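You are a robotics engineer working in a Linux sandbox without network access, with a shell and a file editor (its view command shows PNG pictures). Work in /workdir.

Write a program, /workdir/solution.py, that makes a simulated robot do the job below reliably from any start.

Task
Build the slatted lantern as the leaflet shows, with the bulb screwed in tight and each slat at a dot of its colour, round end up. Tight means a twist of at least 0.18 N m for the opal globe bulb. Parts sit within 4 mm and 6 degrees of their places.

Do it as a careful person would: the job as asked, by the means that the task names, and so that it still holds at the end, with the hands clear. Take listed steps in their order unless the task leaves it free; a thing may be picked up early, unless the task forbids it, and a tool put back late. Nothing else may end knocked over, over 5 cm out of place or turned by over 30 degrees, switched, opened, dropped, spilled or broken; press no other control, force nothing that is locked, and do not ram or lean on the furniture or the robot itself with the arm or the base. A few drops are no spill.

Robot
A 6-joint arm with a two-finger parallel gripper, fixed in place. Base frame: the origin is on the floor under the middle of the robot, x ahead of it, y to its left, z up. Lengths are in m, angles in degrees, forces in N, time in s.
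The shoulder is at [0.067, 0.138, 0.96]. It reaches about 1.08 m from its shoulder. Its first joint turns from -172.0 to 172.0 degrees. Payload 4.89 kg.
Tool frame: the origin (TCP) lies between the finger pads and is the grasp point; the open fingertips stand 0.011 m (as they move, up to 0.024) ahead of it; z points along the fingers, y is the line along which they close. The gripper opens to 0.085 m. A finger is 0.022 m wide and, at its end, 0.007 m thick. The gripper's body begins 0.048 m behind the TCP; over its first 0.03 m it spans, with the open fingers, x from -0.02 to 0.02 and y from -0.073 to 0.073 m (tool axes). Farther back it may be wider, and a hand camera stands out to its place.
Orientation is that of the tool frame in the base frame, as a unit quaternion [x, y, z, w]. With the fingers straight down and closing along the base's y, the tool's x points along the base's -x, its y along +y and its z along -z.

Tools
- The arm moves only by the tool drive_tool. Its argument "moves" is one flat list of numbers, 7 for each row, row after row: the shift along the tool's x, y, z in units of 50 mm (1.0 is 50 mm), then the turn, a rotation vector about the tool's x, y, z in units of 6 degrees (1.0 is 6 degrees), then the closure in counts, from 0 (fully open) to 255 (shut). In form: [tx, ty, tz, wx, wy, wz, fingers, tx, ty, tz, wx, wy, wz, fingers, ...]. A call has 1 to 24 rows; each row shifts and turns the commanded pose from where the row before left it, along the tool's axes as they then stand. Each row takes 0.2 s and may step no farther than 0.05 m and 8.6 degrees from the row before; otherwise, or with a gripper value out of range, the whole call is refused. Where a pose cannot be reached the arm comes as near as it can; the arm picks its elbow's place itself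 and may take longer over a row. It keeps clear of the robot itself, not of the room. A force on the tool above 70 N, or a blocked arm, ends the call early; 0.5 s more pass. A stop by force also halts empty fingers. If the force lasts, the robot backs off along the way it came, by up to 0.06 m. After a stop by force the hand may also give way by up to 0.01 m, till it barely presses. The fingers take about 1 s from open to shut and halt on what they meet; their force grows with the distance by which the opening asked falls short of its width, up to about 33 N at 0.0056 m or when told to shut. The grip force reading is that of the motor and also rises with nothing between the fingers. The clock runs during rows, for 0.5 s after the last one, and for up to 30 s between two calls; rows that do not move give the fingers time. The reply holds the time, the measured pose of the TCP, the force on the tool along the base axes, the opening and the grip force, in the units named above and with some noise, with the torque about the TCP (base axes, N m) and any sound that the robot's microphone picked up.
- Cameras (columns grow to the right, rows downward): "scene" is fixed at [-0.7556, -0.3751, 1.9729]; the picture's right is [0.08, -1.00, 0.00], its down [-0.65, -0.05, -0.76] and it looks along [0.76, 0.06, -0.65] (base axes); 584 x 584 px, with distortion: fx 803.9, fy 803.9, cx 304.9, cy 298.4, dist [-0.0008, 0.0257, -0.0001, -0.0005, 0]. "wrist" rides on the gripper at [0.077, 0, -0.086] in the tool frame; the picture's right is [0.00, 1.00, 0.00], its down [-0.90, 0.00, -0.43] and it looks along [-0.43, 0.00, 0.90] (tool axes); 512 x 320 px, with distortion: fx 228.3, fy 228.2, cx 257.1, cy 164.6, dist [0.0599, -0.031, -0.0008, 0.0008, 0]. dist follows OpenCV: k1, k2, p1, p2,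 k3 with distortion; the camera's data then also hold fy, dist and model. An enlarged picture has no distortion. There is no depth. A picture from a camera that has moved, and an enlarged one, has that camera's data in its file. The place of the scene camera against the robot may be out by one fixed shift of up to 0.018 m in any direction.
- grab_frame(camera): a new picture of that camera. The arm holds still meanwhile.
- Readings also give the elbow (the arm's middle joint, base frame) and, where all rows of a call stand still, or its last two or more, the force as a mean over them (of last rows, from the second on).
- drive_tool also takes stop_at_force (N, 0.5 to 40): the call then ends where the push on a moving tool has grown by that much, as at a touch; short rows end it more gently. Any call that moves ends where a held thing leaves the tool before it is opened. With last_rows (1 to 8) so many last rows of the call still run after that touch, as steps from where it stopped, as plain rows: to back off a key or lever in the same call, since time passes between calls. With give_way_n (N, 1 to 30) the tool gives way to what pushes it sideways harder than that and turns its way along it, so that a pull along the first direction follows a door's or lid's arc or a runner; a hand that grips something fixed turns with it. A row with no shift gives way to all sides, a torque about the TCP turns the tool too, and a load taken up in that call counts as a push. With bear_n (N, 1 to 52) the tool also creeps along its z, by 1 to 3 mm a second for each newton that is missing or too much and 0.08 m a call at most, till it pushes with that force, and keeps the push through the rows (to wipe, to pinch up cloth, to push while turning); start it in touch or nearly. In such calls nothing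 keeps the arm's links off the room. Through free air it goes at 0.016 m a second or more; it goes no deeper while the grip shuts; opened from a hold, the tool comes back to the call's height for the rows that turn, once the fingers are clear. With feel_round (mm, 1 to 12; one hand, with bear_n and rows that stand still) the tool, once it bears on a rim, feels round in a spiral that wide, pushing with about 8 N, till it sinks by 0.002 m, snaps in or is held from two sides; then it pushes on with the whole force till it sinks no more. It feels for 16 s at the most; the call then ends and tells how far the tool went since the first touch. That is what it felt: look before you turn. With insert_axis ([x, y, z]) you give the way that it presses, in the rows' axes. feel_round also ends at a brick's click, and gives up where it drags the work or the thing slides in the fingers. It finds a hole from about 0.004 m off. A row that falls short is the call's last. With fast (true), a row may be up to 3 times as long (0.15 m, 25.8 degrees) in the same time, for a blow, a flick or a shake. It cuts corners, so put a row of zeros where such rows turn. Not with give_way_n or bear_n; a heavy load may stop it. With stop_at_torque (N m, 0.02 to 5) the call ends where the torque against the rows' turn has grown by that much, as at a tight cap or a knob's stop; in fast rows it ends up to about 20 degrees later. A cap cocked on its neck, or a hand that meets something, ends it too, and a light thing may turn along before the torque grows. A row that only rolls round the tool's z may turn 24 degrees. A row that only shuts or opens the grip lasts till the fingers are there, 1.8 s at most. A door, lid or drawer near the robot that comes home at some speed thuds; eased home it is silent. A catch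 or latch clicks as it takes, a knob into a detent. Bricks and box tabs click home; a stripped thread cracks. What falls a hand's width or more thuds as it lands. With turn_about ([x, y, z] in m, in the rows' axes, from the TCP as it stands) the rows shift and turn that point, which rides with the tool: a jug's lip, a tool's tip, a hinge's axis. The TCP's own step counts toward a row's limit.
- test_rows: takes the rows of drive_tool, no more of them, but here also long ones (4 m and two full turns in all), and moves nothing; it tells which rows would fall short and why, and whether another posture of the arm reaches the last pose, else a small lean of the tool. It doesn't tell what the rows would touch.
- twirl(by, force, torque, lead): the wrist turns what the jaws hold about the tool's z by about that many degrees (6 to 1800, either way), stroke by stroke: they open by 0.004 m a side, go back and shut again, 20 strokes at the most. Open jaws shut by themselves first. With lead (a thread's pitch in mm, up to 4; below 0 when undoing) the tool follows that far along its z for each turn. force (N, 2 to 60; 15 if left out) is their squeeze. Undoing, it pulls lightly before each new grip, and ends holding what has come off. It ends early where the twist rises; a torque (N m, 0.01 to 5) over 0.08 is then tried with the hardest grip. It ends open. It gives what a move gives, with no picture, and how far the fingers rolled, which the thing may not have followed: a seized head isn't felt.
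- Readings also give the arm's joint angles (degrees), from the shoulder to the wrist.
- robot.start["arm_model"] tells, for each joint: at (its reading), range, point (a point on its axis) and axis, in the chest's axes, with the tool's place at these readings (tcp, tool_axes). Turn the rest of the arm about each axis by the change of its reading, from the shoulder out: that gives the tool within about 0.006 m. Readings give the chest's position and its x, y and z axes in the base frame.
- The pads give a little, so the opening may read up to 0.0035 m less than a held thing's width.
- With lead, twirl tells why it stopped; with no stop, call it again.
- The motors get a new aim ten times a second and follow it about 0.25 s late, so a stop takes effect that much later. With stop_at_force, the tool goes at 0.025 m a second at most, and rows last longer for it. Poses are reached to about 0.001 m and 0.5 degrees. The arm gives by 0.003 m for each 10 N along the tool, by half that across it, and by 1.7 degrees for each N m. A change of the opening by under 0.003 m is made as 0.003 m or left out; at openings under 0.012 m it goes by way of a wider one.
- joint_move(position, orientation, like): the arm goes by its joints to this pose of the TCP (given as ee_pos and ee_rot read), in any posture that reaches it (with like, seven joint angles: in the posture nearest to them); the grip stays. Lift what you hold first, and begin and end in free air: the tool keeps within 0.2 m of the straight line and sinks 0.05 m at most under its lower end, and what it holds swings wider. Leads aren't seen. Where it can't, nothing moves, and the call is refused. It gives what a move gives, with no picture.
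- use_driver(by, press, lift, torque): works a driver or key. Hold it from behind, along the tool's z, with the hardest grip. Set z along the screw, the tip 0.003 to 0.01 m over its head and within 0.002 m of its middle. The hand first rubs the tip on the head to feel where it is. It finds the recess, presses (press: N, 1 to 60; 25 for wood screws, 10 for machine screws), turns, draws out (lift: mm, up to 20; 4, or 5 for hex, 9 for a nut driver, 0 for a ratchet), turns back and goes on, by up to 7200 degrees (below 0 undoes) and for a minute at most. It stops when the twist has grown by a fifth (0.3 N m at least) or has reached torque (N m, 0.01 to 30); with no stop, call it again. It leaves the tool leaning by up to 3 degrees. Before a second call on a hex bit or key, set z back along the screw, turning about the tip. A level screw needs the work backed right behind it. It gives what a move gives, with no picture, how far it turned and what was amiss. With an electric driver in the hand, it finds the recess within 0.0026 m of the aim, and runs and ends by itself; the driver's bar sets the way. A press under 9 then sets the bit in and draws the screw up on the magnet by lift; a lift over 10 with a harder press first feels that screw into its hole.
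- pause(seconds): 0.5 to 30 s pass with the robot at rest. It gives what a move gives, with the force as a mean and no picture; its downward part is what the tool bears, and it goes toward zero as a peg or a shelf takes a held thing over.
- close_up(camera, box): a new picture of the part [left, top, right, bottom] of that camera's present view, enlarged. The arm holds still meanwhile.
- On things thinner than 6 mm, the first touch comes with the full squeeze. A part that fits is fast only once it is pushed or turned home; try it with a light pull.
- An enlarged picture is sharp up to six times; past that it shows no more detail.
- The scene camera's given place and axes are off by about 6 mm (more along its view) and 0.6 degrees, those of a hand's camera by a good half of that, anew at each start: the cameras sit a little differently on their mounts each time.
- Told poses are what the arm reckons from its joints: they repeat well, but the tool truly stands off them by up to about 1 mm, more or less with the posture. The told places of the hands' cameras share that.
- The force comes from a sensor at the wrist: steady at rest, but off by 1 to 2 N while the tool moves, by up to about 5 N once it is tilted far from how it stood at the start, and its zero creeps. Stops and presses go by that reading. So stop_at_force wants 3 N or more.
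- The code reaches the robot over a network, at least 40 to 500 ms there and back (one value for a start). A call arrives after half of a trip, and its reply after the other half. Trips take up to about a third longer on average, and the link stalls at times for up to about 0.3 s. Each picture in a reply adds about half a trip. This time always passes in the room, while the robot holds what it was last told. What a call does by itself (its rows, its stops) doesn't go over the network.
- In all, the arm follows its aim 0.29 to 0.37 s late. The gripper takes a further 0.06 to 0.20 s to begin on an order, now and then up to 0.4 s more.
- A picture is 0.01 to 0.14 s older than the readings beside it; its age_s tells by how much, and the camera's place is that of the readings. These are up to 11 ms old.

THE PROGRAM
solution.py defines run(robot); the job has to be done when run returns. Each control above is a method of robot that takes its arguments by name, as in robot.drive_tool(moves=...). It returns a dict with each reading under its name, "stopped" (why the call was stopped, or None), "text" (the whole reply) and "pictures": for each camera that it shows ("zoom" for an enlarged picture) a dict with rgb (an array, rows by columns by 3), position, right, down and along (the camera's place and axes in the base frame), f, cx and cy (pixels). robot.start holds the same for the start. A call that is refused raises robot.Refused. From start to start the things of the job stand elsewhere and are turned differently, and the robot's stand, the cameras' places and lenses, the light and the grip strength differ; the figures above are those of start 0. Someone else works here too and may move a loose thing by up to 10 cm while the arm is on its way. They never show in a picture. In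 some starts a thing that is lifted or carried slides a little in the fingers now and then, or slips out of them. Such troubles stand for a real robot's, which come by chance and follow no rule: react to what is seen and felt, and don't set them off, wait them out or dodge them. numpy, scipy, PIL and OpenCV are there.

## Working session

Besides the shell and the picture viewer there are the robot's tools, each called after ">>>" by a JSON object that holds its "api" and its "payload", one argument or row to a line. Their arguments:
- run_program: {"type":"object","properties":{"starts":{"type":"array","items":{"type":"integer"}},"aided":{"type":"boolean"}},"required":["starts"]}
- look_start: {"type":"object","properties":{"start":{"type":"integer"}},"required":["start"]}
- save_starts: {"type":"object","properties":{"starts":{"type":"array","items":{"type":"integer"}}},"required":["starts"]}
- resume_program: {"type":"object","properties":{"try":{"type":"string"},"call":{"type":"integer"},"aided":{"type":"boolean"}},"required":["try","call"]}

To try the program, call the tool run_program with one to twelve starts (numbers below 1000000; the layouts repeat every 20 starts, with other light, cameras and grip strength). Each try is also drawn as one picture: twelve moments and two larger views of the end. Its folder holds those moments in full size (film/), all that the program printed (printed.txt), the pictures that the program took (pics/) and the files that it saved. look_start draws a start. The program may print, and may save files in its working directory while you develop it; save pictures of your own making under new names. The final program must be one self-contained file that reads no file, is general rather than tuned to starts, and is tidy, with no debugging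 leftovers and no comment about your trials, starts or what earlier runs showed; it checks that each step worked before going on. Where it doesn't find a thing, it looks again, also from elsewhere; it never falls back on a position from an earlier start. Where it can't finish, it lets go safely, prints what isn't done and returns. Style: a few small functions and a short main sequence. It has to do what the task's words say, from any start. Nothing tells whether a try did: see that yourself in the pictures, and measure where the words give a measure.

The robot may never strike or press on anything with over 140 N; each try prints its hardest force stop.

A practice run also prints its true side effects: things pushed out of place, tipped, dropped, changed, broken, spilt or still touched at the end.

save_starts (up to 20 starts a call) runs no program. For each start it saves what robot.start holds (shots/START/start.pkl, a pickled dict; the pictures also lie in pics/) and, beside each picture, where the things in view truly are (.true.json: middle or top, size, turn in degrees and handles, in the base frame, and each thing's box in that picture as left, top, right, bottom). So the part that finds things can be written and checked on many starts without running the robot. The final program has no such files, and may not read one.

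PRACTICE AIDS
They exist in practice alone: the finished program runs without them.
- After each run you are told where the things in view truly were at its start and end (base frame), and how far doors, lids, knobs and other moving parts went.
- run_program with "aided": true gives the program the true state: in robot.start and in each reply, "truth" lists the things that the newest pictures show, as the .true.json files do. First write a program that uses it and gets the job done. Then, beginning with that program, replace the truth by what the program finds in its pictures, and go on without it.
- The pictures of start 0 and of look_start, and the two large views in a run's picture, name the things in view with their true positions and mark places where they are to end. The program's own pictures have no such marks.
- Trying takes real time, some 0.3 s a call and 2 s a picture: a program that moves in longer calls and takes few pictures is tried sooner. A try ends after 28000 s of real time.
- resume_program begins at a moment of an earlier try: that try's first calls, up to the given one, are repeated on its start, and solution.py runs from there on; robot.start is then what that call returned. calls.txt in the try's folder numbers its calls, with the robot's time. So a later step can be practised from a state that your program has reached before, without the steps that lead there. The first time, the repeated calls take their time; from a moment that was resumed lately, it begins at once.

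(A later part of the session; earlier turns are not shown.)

```bash
cd /workdir; cat dev/p4_build.py; cat dev/p9_dbg.py
```

```text
# ---------------------------------------------------------------- bulb, tube and lid

def track_foot(hand, foot):
    """Measures the foot again, since it has some play and the bulb's twist may have turned it."""
    look_inside(hand, foot)
    adjust(hand, foot, [sight_dots(hand, foot, 2.4, 0.01)], False)
    dbg("foot", foot.centre * 1e3, np.degrees(foot.angle))


def let_go(hand, foot):
    """Lowers what the fingers still hold till it touches, opens them and brings the hand back over the foot."""
    if 0.001 < hand.width and hand.opening < hand.width - 0.001:
        hand.feel(hand.at_height(foot.board + 0.02), 4, step=0.005)
    hand.grip(min(hand.width + 0.012, OPEN))
    hand.move(hand.at_height(max(hand.aim[2], foot.board + 0.24)), step=0.02, rest=0)
    hand.move(foot.point(height=0.24), turn=downward(foot.facing))


def find_round(hand, foot, stock, part):
    """Looks for a round part on the board, if need be from a second line, and then from close by."""
    stock.review(hand, anywhere=not stock.filled.any())
    score, rim = locate_round(stock.views, foot, part)
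    if score < 0.66:
        score, rim = locate_round(stock.views + survey(hand, foot, 0.06), foot, part)
    dbg("located", part.name, score)
    if score > 0.5:
        hand.travel(rim + 0.08 * UP, downward(foot.facing - np.pi / 2), foot.board + 0.22)
        rim = measure_round(hand, foot, part, rim, 0.03)
    if score <= 0.5 or rim is None:
        raise Trouble(f"the {part.name} is not to be seen")
    return rim


def lift_round(hand, foot, part, rim):
    hand.opening = min(part.width + 0.025, OPEN)
    hand.go(hand.aim * UP + rim * (1 - UP), turn=downward(foot.facing))
    if hand.feel(rim + part.grip * UP, 5, step=0.005):
        raise Trouble(f"the fingers met something on the way to the {part.name}")
    if abs(hand.grip(part.squeeze) - part.width) > 0.003:
        raise Trouble(f"the {part.name} is not between the fingers")
    dbg("gripped", hand=hand, name=part.name)
    hand.go(hand.aim + 0.03 * UP, step=0.01, rest=0)


def lower_round(hand, part, rim):
    """Brings the held part's rim down to this place, trying all round it if it stops short; tells if it got there."""
    seat = rim + part.grip * UP
    hand.travel(seat + part.entry * UP, hand.aim_turn, hand.aim[2], step=0.025)
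    dbg("hover", hand=hand, name=part.name)
    for aside in 0.0035 * heading(np.radians([0, 180, 60, 240, 120, 300, 0])):
        hand.feel(hand.at_height(seat[2] - 0.003), part.push, step=0.0025)
        dbg("set", (hand.place - seat) * 1e3, hand.force, hand=hand, name=part.name)
        if hand.place[2] < seat[2] + part.slack:
            return True
        clear = max(hand.place[2] + 0.004, seat[2] + 0.026)
        hand.go(hand.at_height(clear), (seat + aside) * (1 - UP) + clear * UP, step=0.01)
    return False


def screw_in(hand, foot):
    """Lets the bulb settle in its socket and turns it till it is tight. If it jams at once, it is undone first."""
    def twirl(by, **options):
        reading = hand.robot.twirl(by=by, force=15, lead=np.sign(by) * THREAD_PITCH, **options)
        hand.take_reading(reading, "twirled")
        dbg("twirl", reading["fingers rolled"], reading["stopped"], hand=hand, name="bulb")
        return "torque asked" in (reading["stopped"] or "") and reading["fingers rolled"] > 180

    for _ in range(3):
        hand.grip(BULB.width + 0.008)
        hand.go(foot.point(height=BULB.fitted + BULB.grip + 0.003), step=0.005)
        dbg("settled", hand=hand, name="bulb")
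        if twirl(1080, torque=BULB_TWIST):
            return
        twirl(-720)
    hand.grip(BULB.width + 0.008)
    raise Trouble("the bulb does not go down its thread")


def move_round(hand, foot, stock, part, rim):
    """Takes a round part low round the holders to the foot's front, then up and into its seat, or else back."""
    lift_round(hand, foot, part, rim)
    if np.linalg.norm((rim - foot.centre)[:2]) > 0.05:
        stock.stands += [rim] * (part is not LID)
        stock.holders = [holder for holder in stock.holders if np.linalg.norm((holder - rim)[:2]) > 0.03]
        posts = [(holder + left * heading(foot.facing + np.pi / 2), max(0.05, part.radius + 0.012))
                 for holder in stock.holders for left in (-0.035, 0.035)] + [(foot.centre, 0.1)]
        dbg("carry", part.name)
        hand.go(*free_path(hand.aim, foot.point(-0.115), posts), step=0.02, rest=0)
    if not lower_round(hand, part, foot.point(height=part.fitted)):
        hand.go(hand.at_height(foot.board + 0.27))
        lower_round(hand, part, rim)
        raise Trouble(f"the {part.name} did not go into its seat")
    if part is BULB:
        screw_in(hand, foot)
    hand.grip(min(part.width + 0.025, OPEN))


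def fit_round(hand, foot, stock, part):
    """Fits the bulb, the tube or the lid. One that is then seen off the lantern's middle is set anew."""
    seat, rim = foot.point(height=part.fitted), None
    for _ in range(5):
        try:
            move_round(hand, foot, stock, part, find_round(hand, foot, stock, part) if rim is None else rim)
            placed = True
        except Trouble as trouble:
            print("trying again:", trouble)
            dbg("LOST", hand=hand, name=part.name)
            placed = False
        let_go(hand, foot)
        rim = measure_round(hand, foot, part, seat, 0.015)
        if placed and (part is BULB or rim is None or np.linalg.norm(rim - seat) < 0.003):
            return
    raise Trouble(f"the {part.name} is not in its place")


# ---------------------------------------------------------------- taking up a fallen slat

Grip = namedtuple("Grip", "place turn opening merit")


def wrist_joints(grip):
    """Where the wrist's three joints are at a grip."""
    way = grip.turn.apply(UP)
    last = grip.place - WRIST_BACK * way
    left = heading(np.arctan2(last[1], last[0]) + np.arccos(min(WRIST_RIGHT / np.hypot(*last[:2]), 1)))
    middle = last - WRIST_IN * np.cross(way, left) / np.linalg.norm(np.cross(way, left))
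    return last, middle, middle - WRIST_RIGHT * left


def room(clutter, ground, grip):
    """The least gap round hand and wrist at a grip and on its last 4 cm there. The fingertips may touch the ground."""
    wide = HAND_Y + HAND_SPREAD * grip.opening
    corners = np.vstack([np.stack([x * HAND_X, y * wide, HAND_Z], 1)[:-1] for x in (-1, 1) for y in (-1, 1)])
    gaps = [grip.place[2] + grip.turn.apply(corners)[:, 2].min() - ground + GRIP_DEPTH]
    balls = [(grip.place + grip.turn.apply(LENS - 0.01 * LENS_AXES[2]), 0.025)] + [(joint, WRIST_R) for joint in wrist_joints(grip)]
    gaps += [min(np.linalg.norm(clutter - ball, axis=1).min(), ball[2] - ground) - radius for ball, radius in balls]
    for back in (0.0, 0.02, 0.04):
        x, y, z = ((clutter - grip.place) @ grip.turn.as_matrix() + back * UP).T
        gaps.append(np.max([abs(x) - np.interp(z, HAND_Z, HAND_X), abs(y) - np.interp(z, HAND_Z, wide), z - FINGERTIP], 0).min())
    return min(gaps)


def handy(grip):
    """Whether the fingers point well enough down and the wrist is far from its stop."""
    yaw = (grip.turn * downward(0).inv()).as_euler("ZYX")[0]
    return np.cos(yaw - np.arctan2(grip.place[1], grip.place[0])) > -0.6 and grip.turn.apply(UP)[2] < -0.37


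def workable(hand, stock, grips, gap, ground=np.inf):
    """The grips that leave this gap and are in reach, the best first."""
    clutter, board = stock.clutter(), stock.foot.board
    rated = [(room(clutter, min(ground, board), grip), grip) for grip in filter(handy, grips)]
    for free, grip in sorted(rated, key=lambda pair: -min(pair[0], 0.01) - pair[1].merit):
        before = grip.place - 0.04 * grip.turn.apply(UP)
        if free > gap and hand.reaches(before * (1 - UP) + (board + 0.24) * UP, before, grip.place, turn=grip.turn):
            dbg("workable", len(rated), free * 1e3)
            yield grip


def face_grips(middle, turn):
    """Ways to take a slat by its faces from beyond its round end."""
    for overlap in (0.02, 0.03):
        for side in "xy":
            place = middle + turn.apply(UP) * (SLAT_L / 2 - overlap + FINGERTIP)
            yield Grip(place, turn * Rotation.from_euler(side, np.pi), 0.012, overlap / 10)


def edge_grips(middle, turn):
    """Ways to take a slat by its edges with the corners of the fingertips, which get under the edge of a flat one."""
    for along, slant, side in product(np.linspace(-0.06, 0.06, 13), (-60, -45, -30, -20, 20, 30, 45, 60), (-90, 90)):
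        held = turn * Rotation.from_euler("XZ", [90 + slant, side], degrees=True)
        corner = min(held.apply([[x, 0, FINGERTIP] for x in (-HAND_X[-1], HAND_X[-1])]), key=lambda c: c @ turn.apply([0, 1, 0]))
        yield Grip(middle + turn.apply([0, -GRIP_DEPTH, along]) - corner, held, SLAT_W + 0.008, -abs(along) / 30 - abs(slant - 30) / 30000)


def props(hand, stock):
    """Poses of a slat that leans on the lid's knob so that the hand can get at its round end."""
    clutter = stock.clutter()
    clutter = clutter[np.linalg.norm((clutter - stock.lid)[:, :2], axis=1) > LID.radius + 0.002]
    for way in heading(np.radians(np.arange(0, 360, 15))):
        turn = lying(np.sqrt(PROP_LENGTH ** 2 - KNOB_TOP ** 2) * way + KNOB_TOP * UP)
        middle = stock.lid + KNOB_TOP * UP - KNOB_R * way + turn.apply([0, SLAT_T, SLAT_L / 2 - PROP_LENGTH])
        x, _, z = turn.inv().apply(clutter - middle).T
        free = np.maximum(abs(x) - SLAT_W / 2, abs(z) - SLAT_L / 2).min() > 0.005
        if free and stock.on_board(middle - SLAT_L / 2 * turn.apply(UP)):
            if next(workable(hand, stock, face_grips(middle, turn), 0.004), None):
                yield middle, turn


def carried(grip, pose, goal):
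    """The hand's pose when the slat in this grip has gone from one pose to another. Fingers near the vertical are best."""
    change = goal[1] * pose[1].inv()
    turn = change * grip.turn
    return Grip(goal[0] + change.apply(grip.place - pose[0]), turn, grip.opening, -turn.apply(UP)[2] / 200)


def approach(hand, foot, grip):
    """Comes down to just short of a grip, feeling its way."""
    way = grip.turn.apply(UP)
    hand.travel(grip.place - 0.04 * way + 0.03 * UP, grip.turn, foot.board + 0.24)
    if hand.feel(grip.place - 0.04 * way, 5, step=0.005) or hand.feel(grip.place - 0.014 * way, 4, step=0.005):
        raise Trouble("the hand met something on its way down")


def take(hand, foot, grip, width, squeeze):
    """Closes the fingers on a slat at this grip, or on the ground short of it, and lifts it over all else."""
    hand.opening = grip.opening
    approach(hand, foot, grip)
    if hand.feel(grip.place, 3, step=0.001):
        hand.move(hand.aim - 0.001 * UP, rest=3)
    dbg("at grip", grip.turn.inv().apply(hand.place - grip.place) * 1e3, hand.force)
    if abs(hand.grip(squeeze) - width) > 0.0015:
        raise Trouble("the fallen slat is not between the fingers")
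    dbg("taken", hand=hand, name="slat")
    taken = grip._replace(place=hand.place, turn=hand.turn)
    hand.go(hand.aim + 0.02 * UP, step=0.005, rest=0)
    hand.go(hand.at_height(foot.board + 0.24), step=0.03)
    return taken


def plan_prop(hand, stock, pose):
    """A grip on a slat's edges and a pose on the lid's knob that it can be brought to, or None."""
    goals = list(props(hand, stock))
    return next(((grip, goal) for gap in (0.005, 0.001) for grip in workable(hand, stock, edge_grips(*pose), gap, lower_end(*pose))
                 for goal in sorted(goals, key=lambda goal: -carried(grip, pose, goal).merit)
                 if next(workable(hand, stock, [carried(grip, pose, goal)], gap), None)), None)


def prop_up(hand, foot, pose, grip, goal):
    """Takes a slat by its edges and leans it on the lid's knob."""
    dbg("edge grip", pose[1].inv().apply(grip.place - pose[0]) * 1e3, "tilt", np.degrees(np.arccos(-grip.turn.apply(UP)[2])), "way", np.degrees(np.arctan2(*goal[1].apply(UP)[1::-1]) - foot.facing))
    rest = carried(take(hand, foot, grip, SLAT_W, SLAT_W - 0.003), pose, goal)
    approach(hand, foot, rest)
    hand.feel(rest.place - 0.001 * UP, 3)
    dbg("laid", (hand.place - rest.place) * 1e3, hand.force, hand=hand, name="slat")
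    hand.grip(grip.opening)
    hand.go(hand.aim - 0.04 * rest.turn.apply(UP), step=0.01, rest=0)


def pushes(stock, middle, turn):
    """Points by a slat's edges and ends with a push from each, first those that bring it most into the open."""
    axis, clutter, board = turn.apply(UP), stock.clutter(), stock.foot.board
    low, tall = (KDTree(clutter[chosen, :2]) for chosen in (clutter[:, 2] < board + 0.03, clutter[:, 2] > board + 0.06))
    spine, found = np.linspace(-0.068, 0.068, 11), []
    line = middle + spine[:, None] * axis
    for k, quarter in [*product(range(11), (1, 3)), (0, 0), (10, 2)]:
        way = heading(np.arctan2(axis[1], axis[0]) + quarter * np.pi / 2)
        lever = quarter % 2 * 12 * spine[k] / SLAT_L ** 2
        moved = line + PUSH * np.outer((1 + lever * spine) / (1 + lever * spine[k]), way)
        track = moved[k if quarter % 2 else 10 - k] - np.linspace(0, 0.6 * PUSH, 7)[:, None] * way
        gain = np.mean(np.minimum(tall.query(moved[:, :2])[0], 0.12) - np.minimum(tall.query(line[:, :2])[0], 0.12))
        if gain > 0.003 and stock.on_board(moved[5], 0.025) and low.query(track[:, :2])[0].min() > 0.01:
            found.append((gain, line[k] - 0.015 * way, PUSH * way))
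    return [push for _, *push in sorted(found, key=lambda push: -push[0])]


def pushing_grips(clutter, board, start, shift):
    """Poses of the shut hand with a fingertip's corner at the start, from which it has room for the shift."""
    for slant, side, yaw in product(np.radians([10, 20, 30, 45]), np.radians([-25, 0, 25]), range(4)):
        turn = Rotation.from_euler("ZYX", [np.arctan2(shift[1], shift[0]), slant, side]) * downward(yaw * np.pi / 2)
        corners = turn.apply([[x * HAND_X[-1], y * HAND_Y[-1], FINGERTIP] for x in (-1, 1) for y in (-1, 1)])
        grip = Grip(start - corners[corners[:, 2].argmin()], turn, 0.0, -(slant + abs(side) + yaw % 2) / 300)
        if room(clutter, board, grip._replace(place=grip.place + shift)) > 0.001:
            yield grip


def push(hand, foot, grip, shift):
    """Sets the shut fingertips down beside a slat and pushes it; tells whether they got down far enough for that."""
    hand.opening = 0.0
    approach(hand, foot, grip._replace(place=grip.place + 0.008 * UP))
    if not hand.feel(grip.place + 0.008 * UP, 4):
        hand.feel(grip.place - GRIP_DEPTH * UP, 3, step=0.001)
    beside = hand.place[2] < grip.place[2] + 0.002
    dbg("pressed", (hand.place - grip.place) * 1e3, hand.force)
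    if beside:
        hand.feel(hand.aim + shift, 8, step=0.004)
        dbg("dragged", (hand.place - grip.place) * 1e3, hand.force, hand=hand, name="slat")
    hand.go(hand.aim + 0.01 * UP, hand.aim + 0.01 * UP - 0.03 * grip.turn.apply(UP), step=0.01, rest=0)
    return beside


def push_aside(hand, foot, stock, pose):
    """Pushes a slat that cannot be gripped where it lies to where there is more room, never twice from one point."""
    for gap, (start, shift) in product((0.001, -0.003), pushes(stock, *pose)):
        if all(np.linalg.norm(start - before) > 0.004 for before in stock.pushed):
            grip = next(workable(hand, stock, pushing_grips(stock.clutter(), foot.board, start, shift), gap), None)
            if grip:
                dbg("rake", pose[1].inv().apply(start - pose[0]) * 1e3, shift * 1e3, grip.turn.apply(UP))
                stock.pushed.append(start)
                if push(hand, foot, grip, shift):
                    return
    raise Trouble("there is no room to take up the fallen slat")


def rescue_slat(hand, foot, stock, colour):
    """Takes up a fallen slat so that it hangs from the fingers by its round end; returns how far it reaches."""
    pose = find_fallen(hand, foot, stock, colour)
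    for _ in range(5):
        grip = next(workable(hand, stock, face_grips(*pose), 0.001), None)
        if grip:
            taken = take(hand, foot, grip, SLAT_T, 0.0)
            hand.go(hand.aim, turn=downward((taken.turn * downward(0).inv()).as_euler("ZYX")[0]))
            return np.linalg.norm(pose[0] - taken.place) + SLAT_L / 2
        plan = plan_prop(hand, stock, pose)
        if plan:
            prop_up(hand, foot, pose, *plan)
        else:
            push_aside(hand, foot, stock, pose)
        hand.move(hand.at_height(foot.board + 0.23), rest=0)
        hand.opening = OPEN
        score, *pose = measure_fallen(hand, foot, stock, colour, *plan[1]) if plan else (0.0,)
        if score < 0.33:
            stock.review(hand)
            pose = find_fallen(hand, foot, stock, colour)
    raise Trouble(f"the fallen {colour} slat could not be taken up")


# ---------------------------------------------------------------- slats

def draw_slat(hand, foot, stock, colour, slot):
    """Draws the nearest slat of this colour out of its holder; returns how far it reaches from the TCP."""
    hand.opening = 0.0135
    stock.slats[colour].sort(key=lambda top: -np.linalg.norm(top - foot.slot(slot)))
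    top = stock.slats[colour].pop()
    found = measure_slat(hand, foot, colour, top)
    if found is None:
        stock.holders = [holder for holder in stock.holders if not stock.over_holder(top, [holder])]
        raise Trouble(f"the {colour} slat is not where it was seen")
    top, yaw = found
    hand.go(top + 0.032 * UP, turn=downward(yaw))
    if hand.feel(hand.at_height(foot.board + SLAT_REACH), 5, step=0.005):
        raise Trouble("the fingers met something on the way to the slat")
    if not 0.001 < hand.grip(0.0) < 0.003:
        raise Trouble("the slat is not between the fingers")
    dbg("gripped", hand=hand, name="slat")
    hand.go(hand.aim + TIP_HEIGHT * UP, step=0.0125)
    return SLAT_REACH


def aim_tip(hand, foot, slot, tip):
    """Steers the slat's lower end over the slot, going by the slot's own dot."""
    outward = heading(foot.angle_of(slot))
    steps = np.array([[x, y, 0] for x in range(-12, 13) for y in range(-12, 13)]) / 1e3
    for _ in range(4):
        view = hand.look(foot.slot(slot, DOT_RING), 6)
        dot, radius, misfit = fit_circle(view, foot.slot(slot, DOT_RING), DOT_R, 0.0022)
        left = (dot - (DOT_RING - SLOT_RING) * outward - hand.place - hand.turn.apply(tip)) * (1 - UP)
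        dbg("aim", (dot - foot.slot(slot, DOT_RING))[:2] * 1e3, radius * 1e3, misfit * 1e3, left @ outward * 1e3, np.cross(outward, left)[2] * 1e3)
        if misfit > 0.0002 or abs(radius - DOT_R) > 0.0004:
            raise Trouble("the slot's dot is not to be seen")
        if abs(left @ outward) < 0.0006 and np.linalg.norm(left) < 0.0009:
            return
        rest = left - steps
        hand.go(hand.aim + steps[(np.linalg.norm(rest, axis=1) + np.abs(rest @ outward)).argmin()], rest=4)


def insert_slat(hand, foot, stock, slot, reach):
    """Carries the held slat low round the others, brings it in from outside the ring and lowers it into the slot."""
    turn = downward(nearest_turn(foot.angle_of(slot) + np.pi / 2, foot.facing, np.pi))
    outside = foot.slot(slot, 0.078) * (1 - UP)
    start = hand.at_height(max(hand.aim[2], foot.board + TIP_HEIGHT + see_reach(hand, reach)))
    dbg("carry")
    posts = [(top, 0.028) for top in stock.tops()] + [(foot.centre, 0.068)]
    hand.go(start, *free_path(start, outside, posts), step=0.025, rest=0)
    hand.go(hand.aim, turn=turn, rest=3)
    dbg("held", hand=hand, name="slat")
    reach = see_reach(hand, reach)
    for _ in range(4):
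        height = foot.board + TIP_HEIGHT + reach
        hand.go(hand.at_height(height), outside + height * UP, turn=turn, step=0.02, rest=3)
        tip = see_tip(hand, reach)
        hand.go((foot.slot(slot) - turn.apply(tip)) * (1 - UP) + height * UP, step=0.015, rest=0)
        if not hand.feel(hand.at_height(foot.centre[2] + reach + 0.005), 5, step=0.005):
            aim_tip(hand, foot, slot, tip)
            hand.feel(hand.at_height(foot.centre[2] + reach - 0.014), 9)
        depth = foot.centre[2] + reach - hand.place[2]
        dbg("inserted", depth * 1e3, hand.force, hand=hand, name="slat")
        if depth > 0.011:
            hand.grip(0.0085)
            hand.go(hand.at_height(foot.board + 0.2), step=0.02, rest=0)
            return
        reach -= depth
    raise Trouble("the slat does not go into its slot")


def fit_slat(hand, foot, stock, colour, fallen):
    """Brings one slat to the next empty slot of its colour; tells whether one more is then seen to stand."""
    slot, before = stock.empty(colour)[0], stock.filled.sum()
    dbg("SLOT", slot, colour, "RESCUE" * fallen)
    try:
        reach = rescue_slat(hand, foot, stock, colour) if fallen else draw_slat(hand, foot, stock, colour, slot)
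        insert_slat(hand, foot, stock, slot, reach)
        stock.filled[slot] = True
    except Trouble as trouble:
        print("trying again:", trouble)
        dbg("LOST", hand=hand, name="slat")
        let_go(hand, foot)
    stock.filled = standing_slots(hand, foot, stock.filled)
    return stock.filled.sum() == before + 1


def fit_slats(hand, foot, stock):
    """Fills the slots colour by colour. A fallen slat is taken up first; if that fails, it waits for the others."""
    stock.review(hand, anywhere=True)
    failures = dict.fromkeys(COLOURS, 0)
    for _ in range(36):
        due = [colour for colour in COLOURS if stock.empty(colour) and (stock.slats[colour] or failures[colour] < 4)]
        if not due:
            break
        colour = due[0]
        fallen = len(stock.slats[colour]) < len(stock.empty(colour)) and failures[colour] < 4
        if not fit_slat(hand, foot, stock, colour, fallen):
            failures[colour] += fallen
            stock.review(hand, anywhere=fallen and failures[colour] % 2 == 0)
        elif fallen:
            failures[colour] = 0
        else:
            failures = {colour: min(count, 3) for colour, count in failures.items()}
    if not stock.filled.all():
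        raise Trouble(f"{12 - stock.filled.sum()} of the slats are not in their slots")


def run(robot):
    hand, foot, todo = Hand(robot), None, ["bulb", "tube", "slats", "lid"]
    try:
        foot = find_foot(hand)
        dbg("foot", foot.centre * 1e3, np.degrees(foot.angle), np.degrees(foot.facing), hand.mount[:3] * 1e3, np.degrees(hand.mount[3:]))
        stock = Stock(foot)
        fit_round(hand, foot, stock, BULB)
        todo.remove("bulb")
        track_foot(hand, foot)
        fit_round(hand, foot, stock, TUBE)
        todo.remove("tube")
        fit_slats(hand, foot, stock)
        todo.remove("slats")
        fit_round(hand, foot, stock, LID)
        todo.remove("lid")
    except (Trouble, robot.Refused) as trouble:
        print(f"not done: {', '.join(todo)} ({trouble})")
        dbg("end", hand=hand, name="")
    if foot:
        let_go(hand, foot)
        hand.move(foot.point(-0.15, height=0.32))


import pickle
_LOG, _OUT, _N = [], [], [0]
def _fmt(x):
    if isinstance(x, np.ndarray): return '[' + ' '.join(f'{v:.2f}' for v in x.ravel()) + ']'
    if isinstance(x, (float, np.floating)): return f'{x:.2f}'
    return str(x)
_ARM, _WHEN, _RNG = [False], [None], np.random.default_rng()
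DROP = DROP_RATE
TESTS, _DONE = "TEST_LIST".split(','), set()
def _once(test, key=''):
    if test in TESTS and (test, key) not in _DONE:
        _DONE.add((test, key)); _OUT.append(f'#{len(_LOG)} TEST {test} {key}'); return True
    return False
def SKEW(part): return (_once('skew', part.name) or _once('skew' + part.name)) * heading(_RNG.random() * 6.28) * 0.005
def JAM(): return 1000 * _once('jam')
def FORCE_DRAG(): return _once('drag', _N[0])
def dbg(*a, hand=None, name=None):
    _N[0] += a[0] == 'SLOT'
    if a[0] == 'carry' and a[1:] and a[1] != 'bulb' and _once('fall', a[1]):
        _ARM[0] = 'carry'
    if a[0] == 'SLOT':
        _WHEN[0] = _RNG.choice(['gripped'] + ['carry'] * 5) if _RNG.random() < DROP and not a[3] else None
    if a[0] == _WHEN[0]:
        _ARM[0], _WHEN[0] = a[0], None
    s = f'#{len(_LOG)} ' + ' '.join(map(_fmt, a))
    if hand is not None:
        s += f' | w {hand.width * 1e3:.1f} p {_fmt(hand.place * 1e3)}'
        if 'truth' in hand.robot.raw.start or hand.robot.aided:
            r = hand.robot.grab_frame(camera='wrist')
            T = [t for t in r.get('truth', []) if name in t['name'] and 'centre' in t]
            if T:
                t = min(T, key=lambda t: np.linalg.norm(t['centre'] - hand.place - hand.turn.apply([0, 0, 0.05])))
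                s += f" TRUE {t['name']} inhand {_fmt(hand.turn.inv().apply(t['centre'] - hand.place) * 1e3)} tilt {t.get('tilt')} yaw {t.get('yaw')}"
    _OUT.append(s)
class _Rec:
    def __init__(s, r): s.raw = r; s.start = r.start; s.Refused = r.Refused; s.aided = 'truth' in r.start; s.truth = []
    def __getattr__(s, n):
        def call(**k):
            drop = n == 'drive_tool' and _ARM[0]
            if drop:
                _ARM[0] = False
                m = np.array(k['moves']).reshape(-1, 7); row = _RNG.integers(2, 5) if drop == 'gripped' else _RNG.integers(0, max(1, len(m) - 1))
                shut = OPEN * (1 - m[0, 6] / 255); m = m[:row + 3]; m[row:, 6] = 255 * (1 - (s.width + 0.012) / OPEN); k['moves'] = [float(x) for x in m.ravel()]
            r = getattr(s.raw, n)(**k)
            if drop:
                r = dict(r, stopped=f'TEST drop {drop} row {row}: the held thing left the tool', gripper_width=shut)
            s.width = r.get('gripper_width', s.__dict__.get('width')); q = dict(r); s.truth = r.get('truth') or s.truth
            q['pictures'] = {c: dict(p, rgb=cv2.imencode('.png', p['rgb'])[1]) for c, p in r.get('pictures', {}).items()}
            _LOG.append((n, k, q))
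            if r.get('stopped'): _OUT.append(f'#{len(_LOG)} STOP {r["stopped"][:50]}')
            for key in r:
                if 'sound' in key or 'heard' in key: _OUT.append(f'#{len(_LOG)} {key} {r[key]}')
            return r
        return call
_run = run
_print = print
def print(*a):
    _print(*a) if a[0] != 'trying again:' else None; _OUT.append(f'#{len(_LOG)} PRINT ' + ' '.join(map(str, a)))
def run(robot):
    try:
        _run(_Rec(robot))
    finally:
        pickle.dump((robot.start, _LOG), open('log.pkl', 'wb'))
        open('dbg.txt', 'w').write('\n'.join(_OUT) + '\n')
```

```bash
cd /workdir; cat dev/tl.py dev/ev.sh dev/rv.sh dev/x_resume.py dev/x_drop.py dev/x_many.py; ls runs | tail -30; cat /tmp/py; nproc
```

```text
import sys,pickle,json,time,glob
sys.path.insert(0,'/workdir/dev')
import numpy as np
np.set_printoptions(precision=2,suppress=True,linewidth=200)
def load(*parts):
    g={}
    exec(''.join(open(f'/workdir/dev/{p}.py').read() for p in parts),g); return g
U=np.array([1,-1,0])/2**.5; V=np.array([1,1,0])/2**.5
SL={'red':[(40,172),(-40,-130),(-40,130),(40,-172)],'plain':[(-40,-172),(-40,-214),(40,-214),(-40,172)],'blue':[(40,130),(40,214),(40,-130),(-40,214)]}
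import cv2
def log(run):
    st,L=pickle.load(open(glob.glob(f'/workdir/runs/{run}*/log.pkl')[0],'rb'))
    for n,k,r in L:
        for p in r['pictures'].values(): p['rgb']=cv2.imdecode(p['rgb'],1)
    return st,L
def pic(L,i):
    """picture of call number i (1-based)"""
    return next(iter(L[i-1][2]['pictures'].values()))
def show(ims,cols=3,sc=1):
    from PIL import Image
    import os
    fs=[]
    for k,im in enumerate(ims):
        Image.fromarray(np.clip(im,0,255).astype(np.uint8)).save(f'/tmp/_{k}.png'); fs.append(f'/tmp/_{k}.png')
    os.system(f'python /workdir/dev/mont.py {cols} {sc} '+' '.join(fs))
def sub(f,a,b,n=1):
    s=open(f'/workdir/dev/{f}.py').read(); assert a in s,(f,a); open(f'/workdir/dev/{f}.py','w').write(s.replace(a,b) if n==0 else s.replace(a,b,n))
import re
def setup(run,g):
    st,L=log(run); txt=open(glob.glob(f'/workdir/runs/{run}*/dbg.txt')[0]).read()
    n=[float(x) for x in re.findall(r'-?\d+\.\d+',[l for l in txt.split('\n') if ' foot [' in l][0])]
    foot=g['Foot'](np.array(n[:3])/1e3,np.radians(n[3])); foot.facing=np.radians(n[4]); mount=np.r_[np.array(n[5:8])/1e3,np.radians(n[8:11])]
    i=[k for k,(m,a,r) in enumerate(L) if m=='grab_frame' and a['camera']=='wrist'][0]+1
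    grey=np.median(g['View'](pic(L,i)).tints()[:200],(0,1))
    return L,txt,foot,lambda j:g['View'](pic(L,j),mount,grey)
for d in /workdir/runs/$1; do echo "== $(basename $d)"; grep -E '^#[0-9]+ (SLOT.*RESCUE|fallen|edge grip|at grip|laid|rake|pressed|dragged|PRINT|inserted (-|[0-9]\.|10))' $d/dbg.txt | sed -E 's/PRINT trying again: /! /; s/the hand did not arrive //; s/: the held thing left the tool//; s/ \| w .*//; s/\.([0-9])[0-9]\b/.\1/g' | cut -c1-${2:-150} | head -${3:-40}; done
for d in /workdir/runs/$1*; do echo "== $(basename $d)"; grep -E ' (round|gripped|hover|set|settled|twirl|TEST|PRINT|LOST|located) ' $d/dbg.txt | grep -v -E 'slat|STOP' | sed -E 's/TRUE (opal globe|diffuser|lantern) //; s/ p \[[^]]*\]//; s/yaw.*//; s/PRINT trying again:/!/; s/the twist at the wrist rose to the//; s/inhand //' | cut -c1-120 | head -${2:-40}; done


CASES = {405: {'mount': [0.0005600000000000001, 0.00145, -0.00038, -0.0024434609527920616, -0.00471238898038469, 0.00017453292519943296], 'grey': [0.08948302268981934, 0.13054251670837402, 4.843047142028809], 'foot': [[0.5545399999999999, -0.29862, 0.7859700000000001], 0.28832839242946323, -0.7857472292478472, ['blue', 'red', 'plain', 'blue', 'red', 'plain', 'blue', 'red', 'plain', 'blue', 'red', 'plain']], 'holders': [[0.6867689680818843, -0.18760423535371207, 0.75797], [0.41665417766862317, -0.34458194077712556, 0.75797], [0.6005019407771255, -0.16073417766862325, 0.75797], [0.443524235353712, -0.43084896808188433, 0.75797], [0.38695569285878817, -0.37428042558696056, 0.75797], [0.35725720804895317, -0.40397891039679557, 0.75797], [0.41382575054387694, -0.4605474528917194, 0.75797], [0.6302004255869604, -0.13103569285878824, 0.75797], [0.6570704832720493, -0.21730272016354704, 0.75797], [0.7164674528917193, -0.15790575054387704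, 0.75797], [0.47322272016354694, -0.4011504832720494, 0.75797], [0.6598989103967955, -0.10133720804895324, 0.75797]], 'stands': [[0.7482872580451139, -0.062446335083693155, 0.75797], [0.27169728752538097, -0.45418349186104046, 0.75797]], 'filled': [False, True, False, False, False, False, False, True, False, False, False, False], 'col': 'red'}, 755: {'mount': [-7.000000000000001e-05, -0.00091, 0.00020999999999999998, -0.0006981317007977319, 0.0027925268031909274, -0.0022689280275926286], 'grey': [0.13643646240234375, 0.1751103401184082, 4.675661087036133], 'foot': [[0.55425, -0.23011, 0.7856799999999999], 0.28483773392547457, -0.7864453609486449, ['blue', 'red', 'plain', 'blue', 'red', 'plain', 'blue', 'red', 'plain', 'blue', 'red', 'plain']], 'holders': [[0.6864789680818844, -0.11909423535371207, 0.7576799999999999], [0.41636417766862327, -0.2760719407771256, 0.7576799999999999], [0.6002119407771256, -0.09222417766862326, 0.7576799999999999], [0.4432342353537121, -0.36233896808188437, 0.7576799999999999], [0.38666569285878827, -0.30577042558696055, 0.7576799999999999], [0.35696720804895327, -0.3354689103967956, 0.7576799999999999], [0.41353575054387703, -0.39203745289171943, 0.7576799999999999], [0.6299104255869605, -0.06252569285878826, 0.7576799999999999], [0.6567804832720494, -0.14879272016354705, 0.7576799999999999], [0.7161774528917194, -0.08939575054387705, 0.7576799999999999], [0.47293272016354704, -0.33264048327204937, 0.7576799999999999], [0.6596089103967956, -0.032827208048953255, 0.7576799999999999]], 'stands': [[0.747997258045114, 0.006063664916306832, 0.7576799999999999], [0.27140728752538107, -0.38567349186104044, 0.7576799999999999]], 'filled': [False, True, True, False, True, True, False, True, False, False, True, False], 'col': 'plain'}, 2916: {'mount':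 [-0.00299, 0.00053, -0.00184, -0.006108652381980153, -0.005585053606381855, -0.0022689280275926286], 'grey': [0.020824193954467773, 0.10170459747314453, 4.883045196533203], 'foot': [[0.66032, -0.2646, 0.78599], 0.2879793265790644, -0.7862708280234454, ['blue', 'red', 'plain', 'blue', 'red', 'plain', 'blue', 'red', 'plain', 'blue', 'red', 'plain']], 'holders': [[0.7925489680818844, -0.15358423535371207, 0.7579899999999999], [0.5224341776686232, -0.31056194077712557, 0.7579899999999999], [0.7062819407771256, -0.12671417766862325, 0.7579899999999999], [0.5493042353537121, -0.3968289680818844, 0.7579899999999999], [0.49273569285878827, -0.34026042558696057, 0.7579899999999999], [0.46303720804895326, -0.36995891039679557, 0.7579899999999999], [0.519605750543877, -0.4265274528917194, 0.7579899999999999], [0.7359804255869606, -0.09701569285878825, 0.7579899999999999], [0.7628504832720494, -0.18328272016354705, 0.7579899999999999], [0.8222474528917194, -0.12388575054387704, 0.7579899999999999], [0.579002720163547, -0.3671304832720494, 0.7579899999999999], [0.7656789103967956, -0.06731720804895325, 0.7579899999999999]], 'stands': [[0.8540672580451141, -0.02842633508369316, 0.7579899999999999], [0.37747728752538107, -0.4201634918610404, 0.7579899999999999]], 'filled': [True, True, True, False, True, False, False, True, False, False, True, False], 'col': 'plain'}, 1086: {'mount': [-0.00079, 0.0008900000000000001, 0.0057599999999999995, 0.0010471975511965976, 0.0013962634015954637, 0.0005235987755982988], 'grey': [0.09899044036865234, 0.14385557174682617, 4.884812355041504], 'foot': [[0.62498, -0.44245, 0.78579], 0.2885029253546627, -0.7853981633974483, ['blue', 'red', 'plain', 'blue', 'red', 'plain', 'blue', 'red', 'plain', 'blue', 'red', 'plain']], 'holders': [[0.7572089680818843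, -0.3314342353537121, 0.75779], [0.48709417766862323, -0.4884119407771256, 0.75779], [0.6709419407771255, -0.30456417766862326, 0.75779], [0.513964235353712, -0.5746789680818843, 0.75779], [0.4573956928587882, -0.5181104255869606, 0.75779], [0.4276972080489532, -0.5478089103967956, 0.75779], [0.484265750543877, -0.6043774528917194, 0.75779], [0.7006404255869605, -0.27486569285878826, 0.75779], [0.7275104832720494, -0.361132720163547, 0.75779], [0.7869074528917194, -0.301735750543877, 0.75779], [0.543662720163547, -0.5449804832720494, 0.75779], [0.7303389103967955, -0.24516720804895326, 0.75779]], 'stands': [[0.8187272580451139, -0.20627633508369317, 0.75779], [0.34213728752538103, -0.5980134918610405, 0.75779]], 'filled': [False, True, True, False, True, True, False, True, False, False, True, True], 'col': 'plain'}, 440: {'mount': [0.00542, 0.0044, -0.00805, -0.0020943951023931952, -0.0017453292519943296, -0.006981317007977318], 'grey': [0.09040498733520508, 0.16643047332763672, 4.867260932922363], 'foot': [[0.55516, -0.30091, 0.78683], 0.2885029253546627, -0.7855726963226477, ['blue', 'red', 'plain', 'blue', 'red', 'plain', 'blue', 'red', 'plain', 'blue', 'red', 'plain']], 'holders': [[0.6873889680818843, -0.18989423535371208, 0.75883], [0.41727417766862324, -0.3468719407771256, 0.75883], [0.6011219407771256, -0.16302417766862326, 0.75883], [0.44414423535371206, -0.43313896808188435, 0.75883], [0.38757569285878823, -0.3765704255869606, 0.75883], [0.35787720804895323, -0.4062689103967956, 0.75883], [0.414445750543877, -0.4628374528917194, 0.75883], [0.6308204255869605, -0.13332569285878826, 0.75883], [0.6576904832720494, -0.21959272016354706, 0.75883], [0.7170874528917194, -0.16019575054387705, 0.75883], [0.473842720163547, -0.4034404832720494, 0.75883], [0.6605189103967956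, -0.10362720804895326, 0.75883]], 'stands': [[0.7489072580451139, -0.06473633508369317, 0.75883], [0.27231728752538104, -0.45647349186104047, 0.75883]], 'filled': [False, True, False, False, False, False, False, True, False, False, False, False], 'col': 'red'}, 841: {'mount': [0.00542, 0.0044, -0.00805, -0.0020943951023931952, -0.0017453292519943296, -0.006981317007977318], 'grey': [0.09040498733520508, 0.16643047332763672, 4.867260932922363], 'foot': [[0.55516, -0.30091, 0.78683], 0.2885029253546627, -0.7855726963226477, ['blue', 'red', 'plain', 'blue', 'red', 'plain', 'blue', 'red', 'plain', 'blue', 'red', 'plain']], 'holders': [[0.6873889680818843, -0.18989423535371208, 0.75883], [0.41727417766862324, -0.3468719407771256, 0.75883], [0.6011219407771256, -0.16302417766862326, 0.75883], [0.44414423535371206, -0.43313896808188435, 0.75883], [0.38757569285878823, -0.3765704255869606, 0.75883], [0.35787720804895323, -0.4062689103967956, 0.75883], [0.414445750543877, -0.4628374528917194, 0.75883], [0.6308204255869605, -0.13332569285878826, 0.75883], [0.6576904832720494, -0.21959272016354706, 0.75883], [0.7170874528917194, -0.16019575054387705, 0.75883], [0.473842720163547, -0.4034404832720494, 0.75883], [0.6605189103967956, -0.10362720804895326, 0.75883]], 'stands': [[0.7489072580451139, -0.06473633508369317, 0.75883], [0.27231728752538104, -0.45647349186104047, 0.75883]], 'filled': [False, True, False, False, True, False, False, True, False, False, False, False], 'col': 'red'}}


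def run(robot):
    robot.start.update({k: v for k, v in robot.pause(seconds=0.5).items() if k != "pictures"})
    c = CASES[min(CASES, key=lambda t: abs(t - robot.start["time_s"]))]
    hand = Hand(robot); hand.mount, hand.grey = np.array(c["mount"]), np.array(c["grey"])
    foot = Foot(np.array(c["foot"][0]), c["foot"][1]); foot.facing, foot.colours = c["foot"][2:]
    stock = Stock(foot); stock.holders, stock.stands = list(np.array(c["holders"])), list(np.array(c["stands"])); stock.filled = np.array(c["filled"])
    for _ in range(2):
        stock.review(hand)
        if fit_slat(hand, foot, stock, c["col"], True):
            print("RESCUED"); break


def run(robot):
    hand = Hand(robot); foot = find_foot(hand); stock = Stock(foot); rng = np.random.default_rng()
    dbg("foot", foot.centre * 1e3, np.degrees(foot.angle), np.degrees(foot.facing), hand.mount[:3] * 1e3, np.degrees(hand.mount[3:]))
    for part in (BULB, TUBE):
        rim = find_round(hand, foot, stock, part)
        lift_round(hand, foot, part, rim)
        stock.holders = [holder for holder in stock.holders if np.linalg.norm((holder - rim)[:2]) > 0.03]
        posts = [(holder + left * heading(foot.facing + np.pi / 2), 0.05) for holder in stock.holders for left in (-0.035, 0.035)] + [(foot.centre, 0.1)]
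        path = list(free_path(hand.aim, foot.point(-0.115), posts))
        top = part.fitted + part.grip + part.entry
        path += [foot.point(-0.115, 0, top), foot.point(0, 0, top)]
        rows = hand.plan(path, hand.aim_turn, 0.02, 8)
        k = rng.integers(1, len(rows) - 2) if part is BULB else rng.integers(len(rows) // 3, len(rows) - 2)
        shut, wide = 255 * (1 - hand.opening / OPEN), 255 * (1 - (part.width + 0.014) / OPEN)
        rows = [[*row, shut if i < k else wide] for i, row in enumerate(rows[:k + 3])]
        for first in (0, max(len(rows) - 20, 0)):
            chunk = rows[:len(rows) - 20] if first == 0 and len(rows) > 20 else rows[first:]
            reading = robot.drive_tool(moves=[float(x) for row in chunk for x in row])
            if len(rows) <= 20: break
        hand.opening = part.width + 0.014
        hand.take_reading(reading, "x")
        at = Rotation.from_euler("z", -foot.facing).apply(hand.place - foot.point())
        let_go(hand, foot); robot.pause(seconds=3)
        survey(hand, foot); survey(hand, foot, 0.06)
        truth = robot.grab_frame(camera="scene")["truth"]
        for t in truth:
            if part.name in t["name"] and "centre" in t:
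                dbg("DROPPED", part.name, at * 1e3, Rotation.from_euler("z", -foot.facing).apply(t["centre"] - foot.point()) * 1e3, t)


def run(robot):
    hand = Hand(robot); foot = find_foot(hand); stock = Stock(foot)
    dbg("foot", foot.centre * 1e3, np.degrees(foot.angle), np.degrees(foot.facing), hand.mount[:3] * 1e3, np.degrees(hand.mount[3:]))
    part = BULB
    rim = find_round(hand, foot, stock, part)
    for k in range(30):
        try:
            lift_round(hand, foot, part, rim)
            up = hand.aim
            hand.go(up - 0.08 * heading(foot.facing), up + 0.04 * UP - 0.08 * heading(foot.facing), up + 0.04 * UP, up, step=0.02)
            hand.feel(rim + part.grip * UP, 5)
            dbg("BACK", k, (hand.place - rim) * 1e3)
            hand.grip(part.width + 0.025)
            hand.go(hand.aim + 0.05 * UP)
        except Trouble as trouble:
            dbg("SLIPPED", k, trouble)
            break
    let_go(hand, foot)
    survey(hand, foot)
038_start47
038_start48
039_start0
039_start12
039_start14
039_start2
039_start3
039_start5
039_start8
039_start9
040_start21
040_start27
040_start38
040_start40
041_start38
041_start49
041_start50
041_start51
041_start52
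041_start53
041_start54
041_start55
041_start56
041_start57
041_start58
041_start59
042_start2
042_start38
042_start54
042_start8
#!/bin/bash
PYTHONPATH=$PYTHONPATH:/workdir/dev exec python "$@"
2
```

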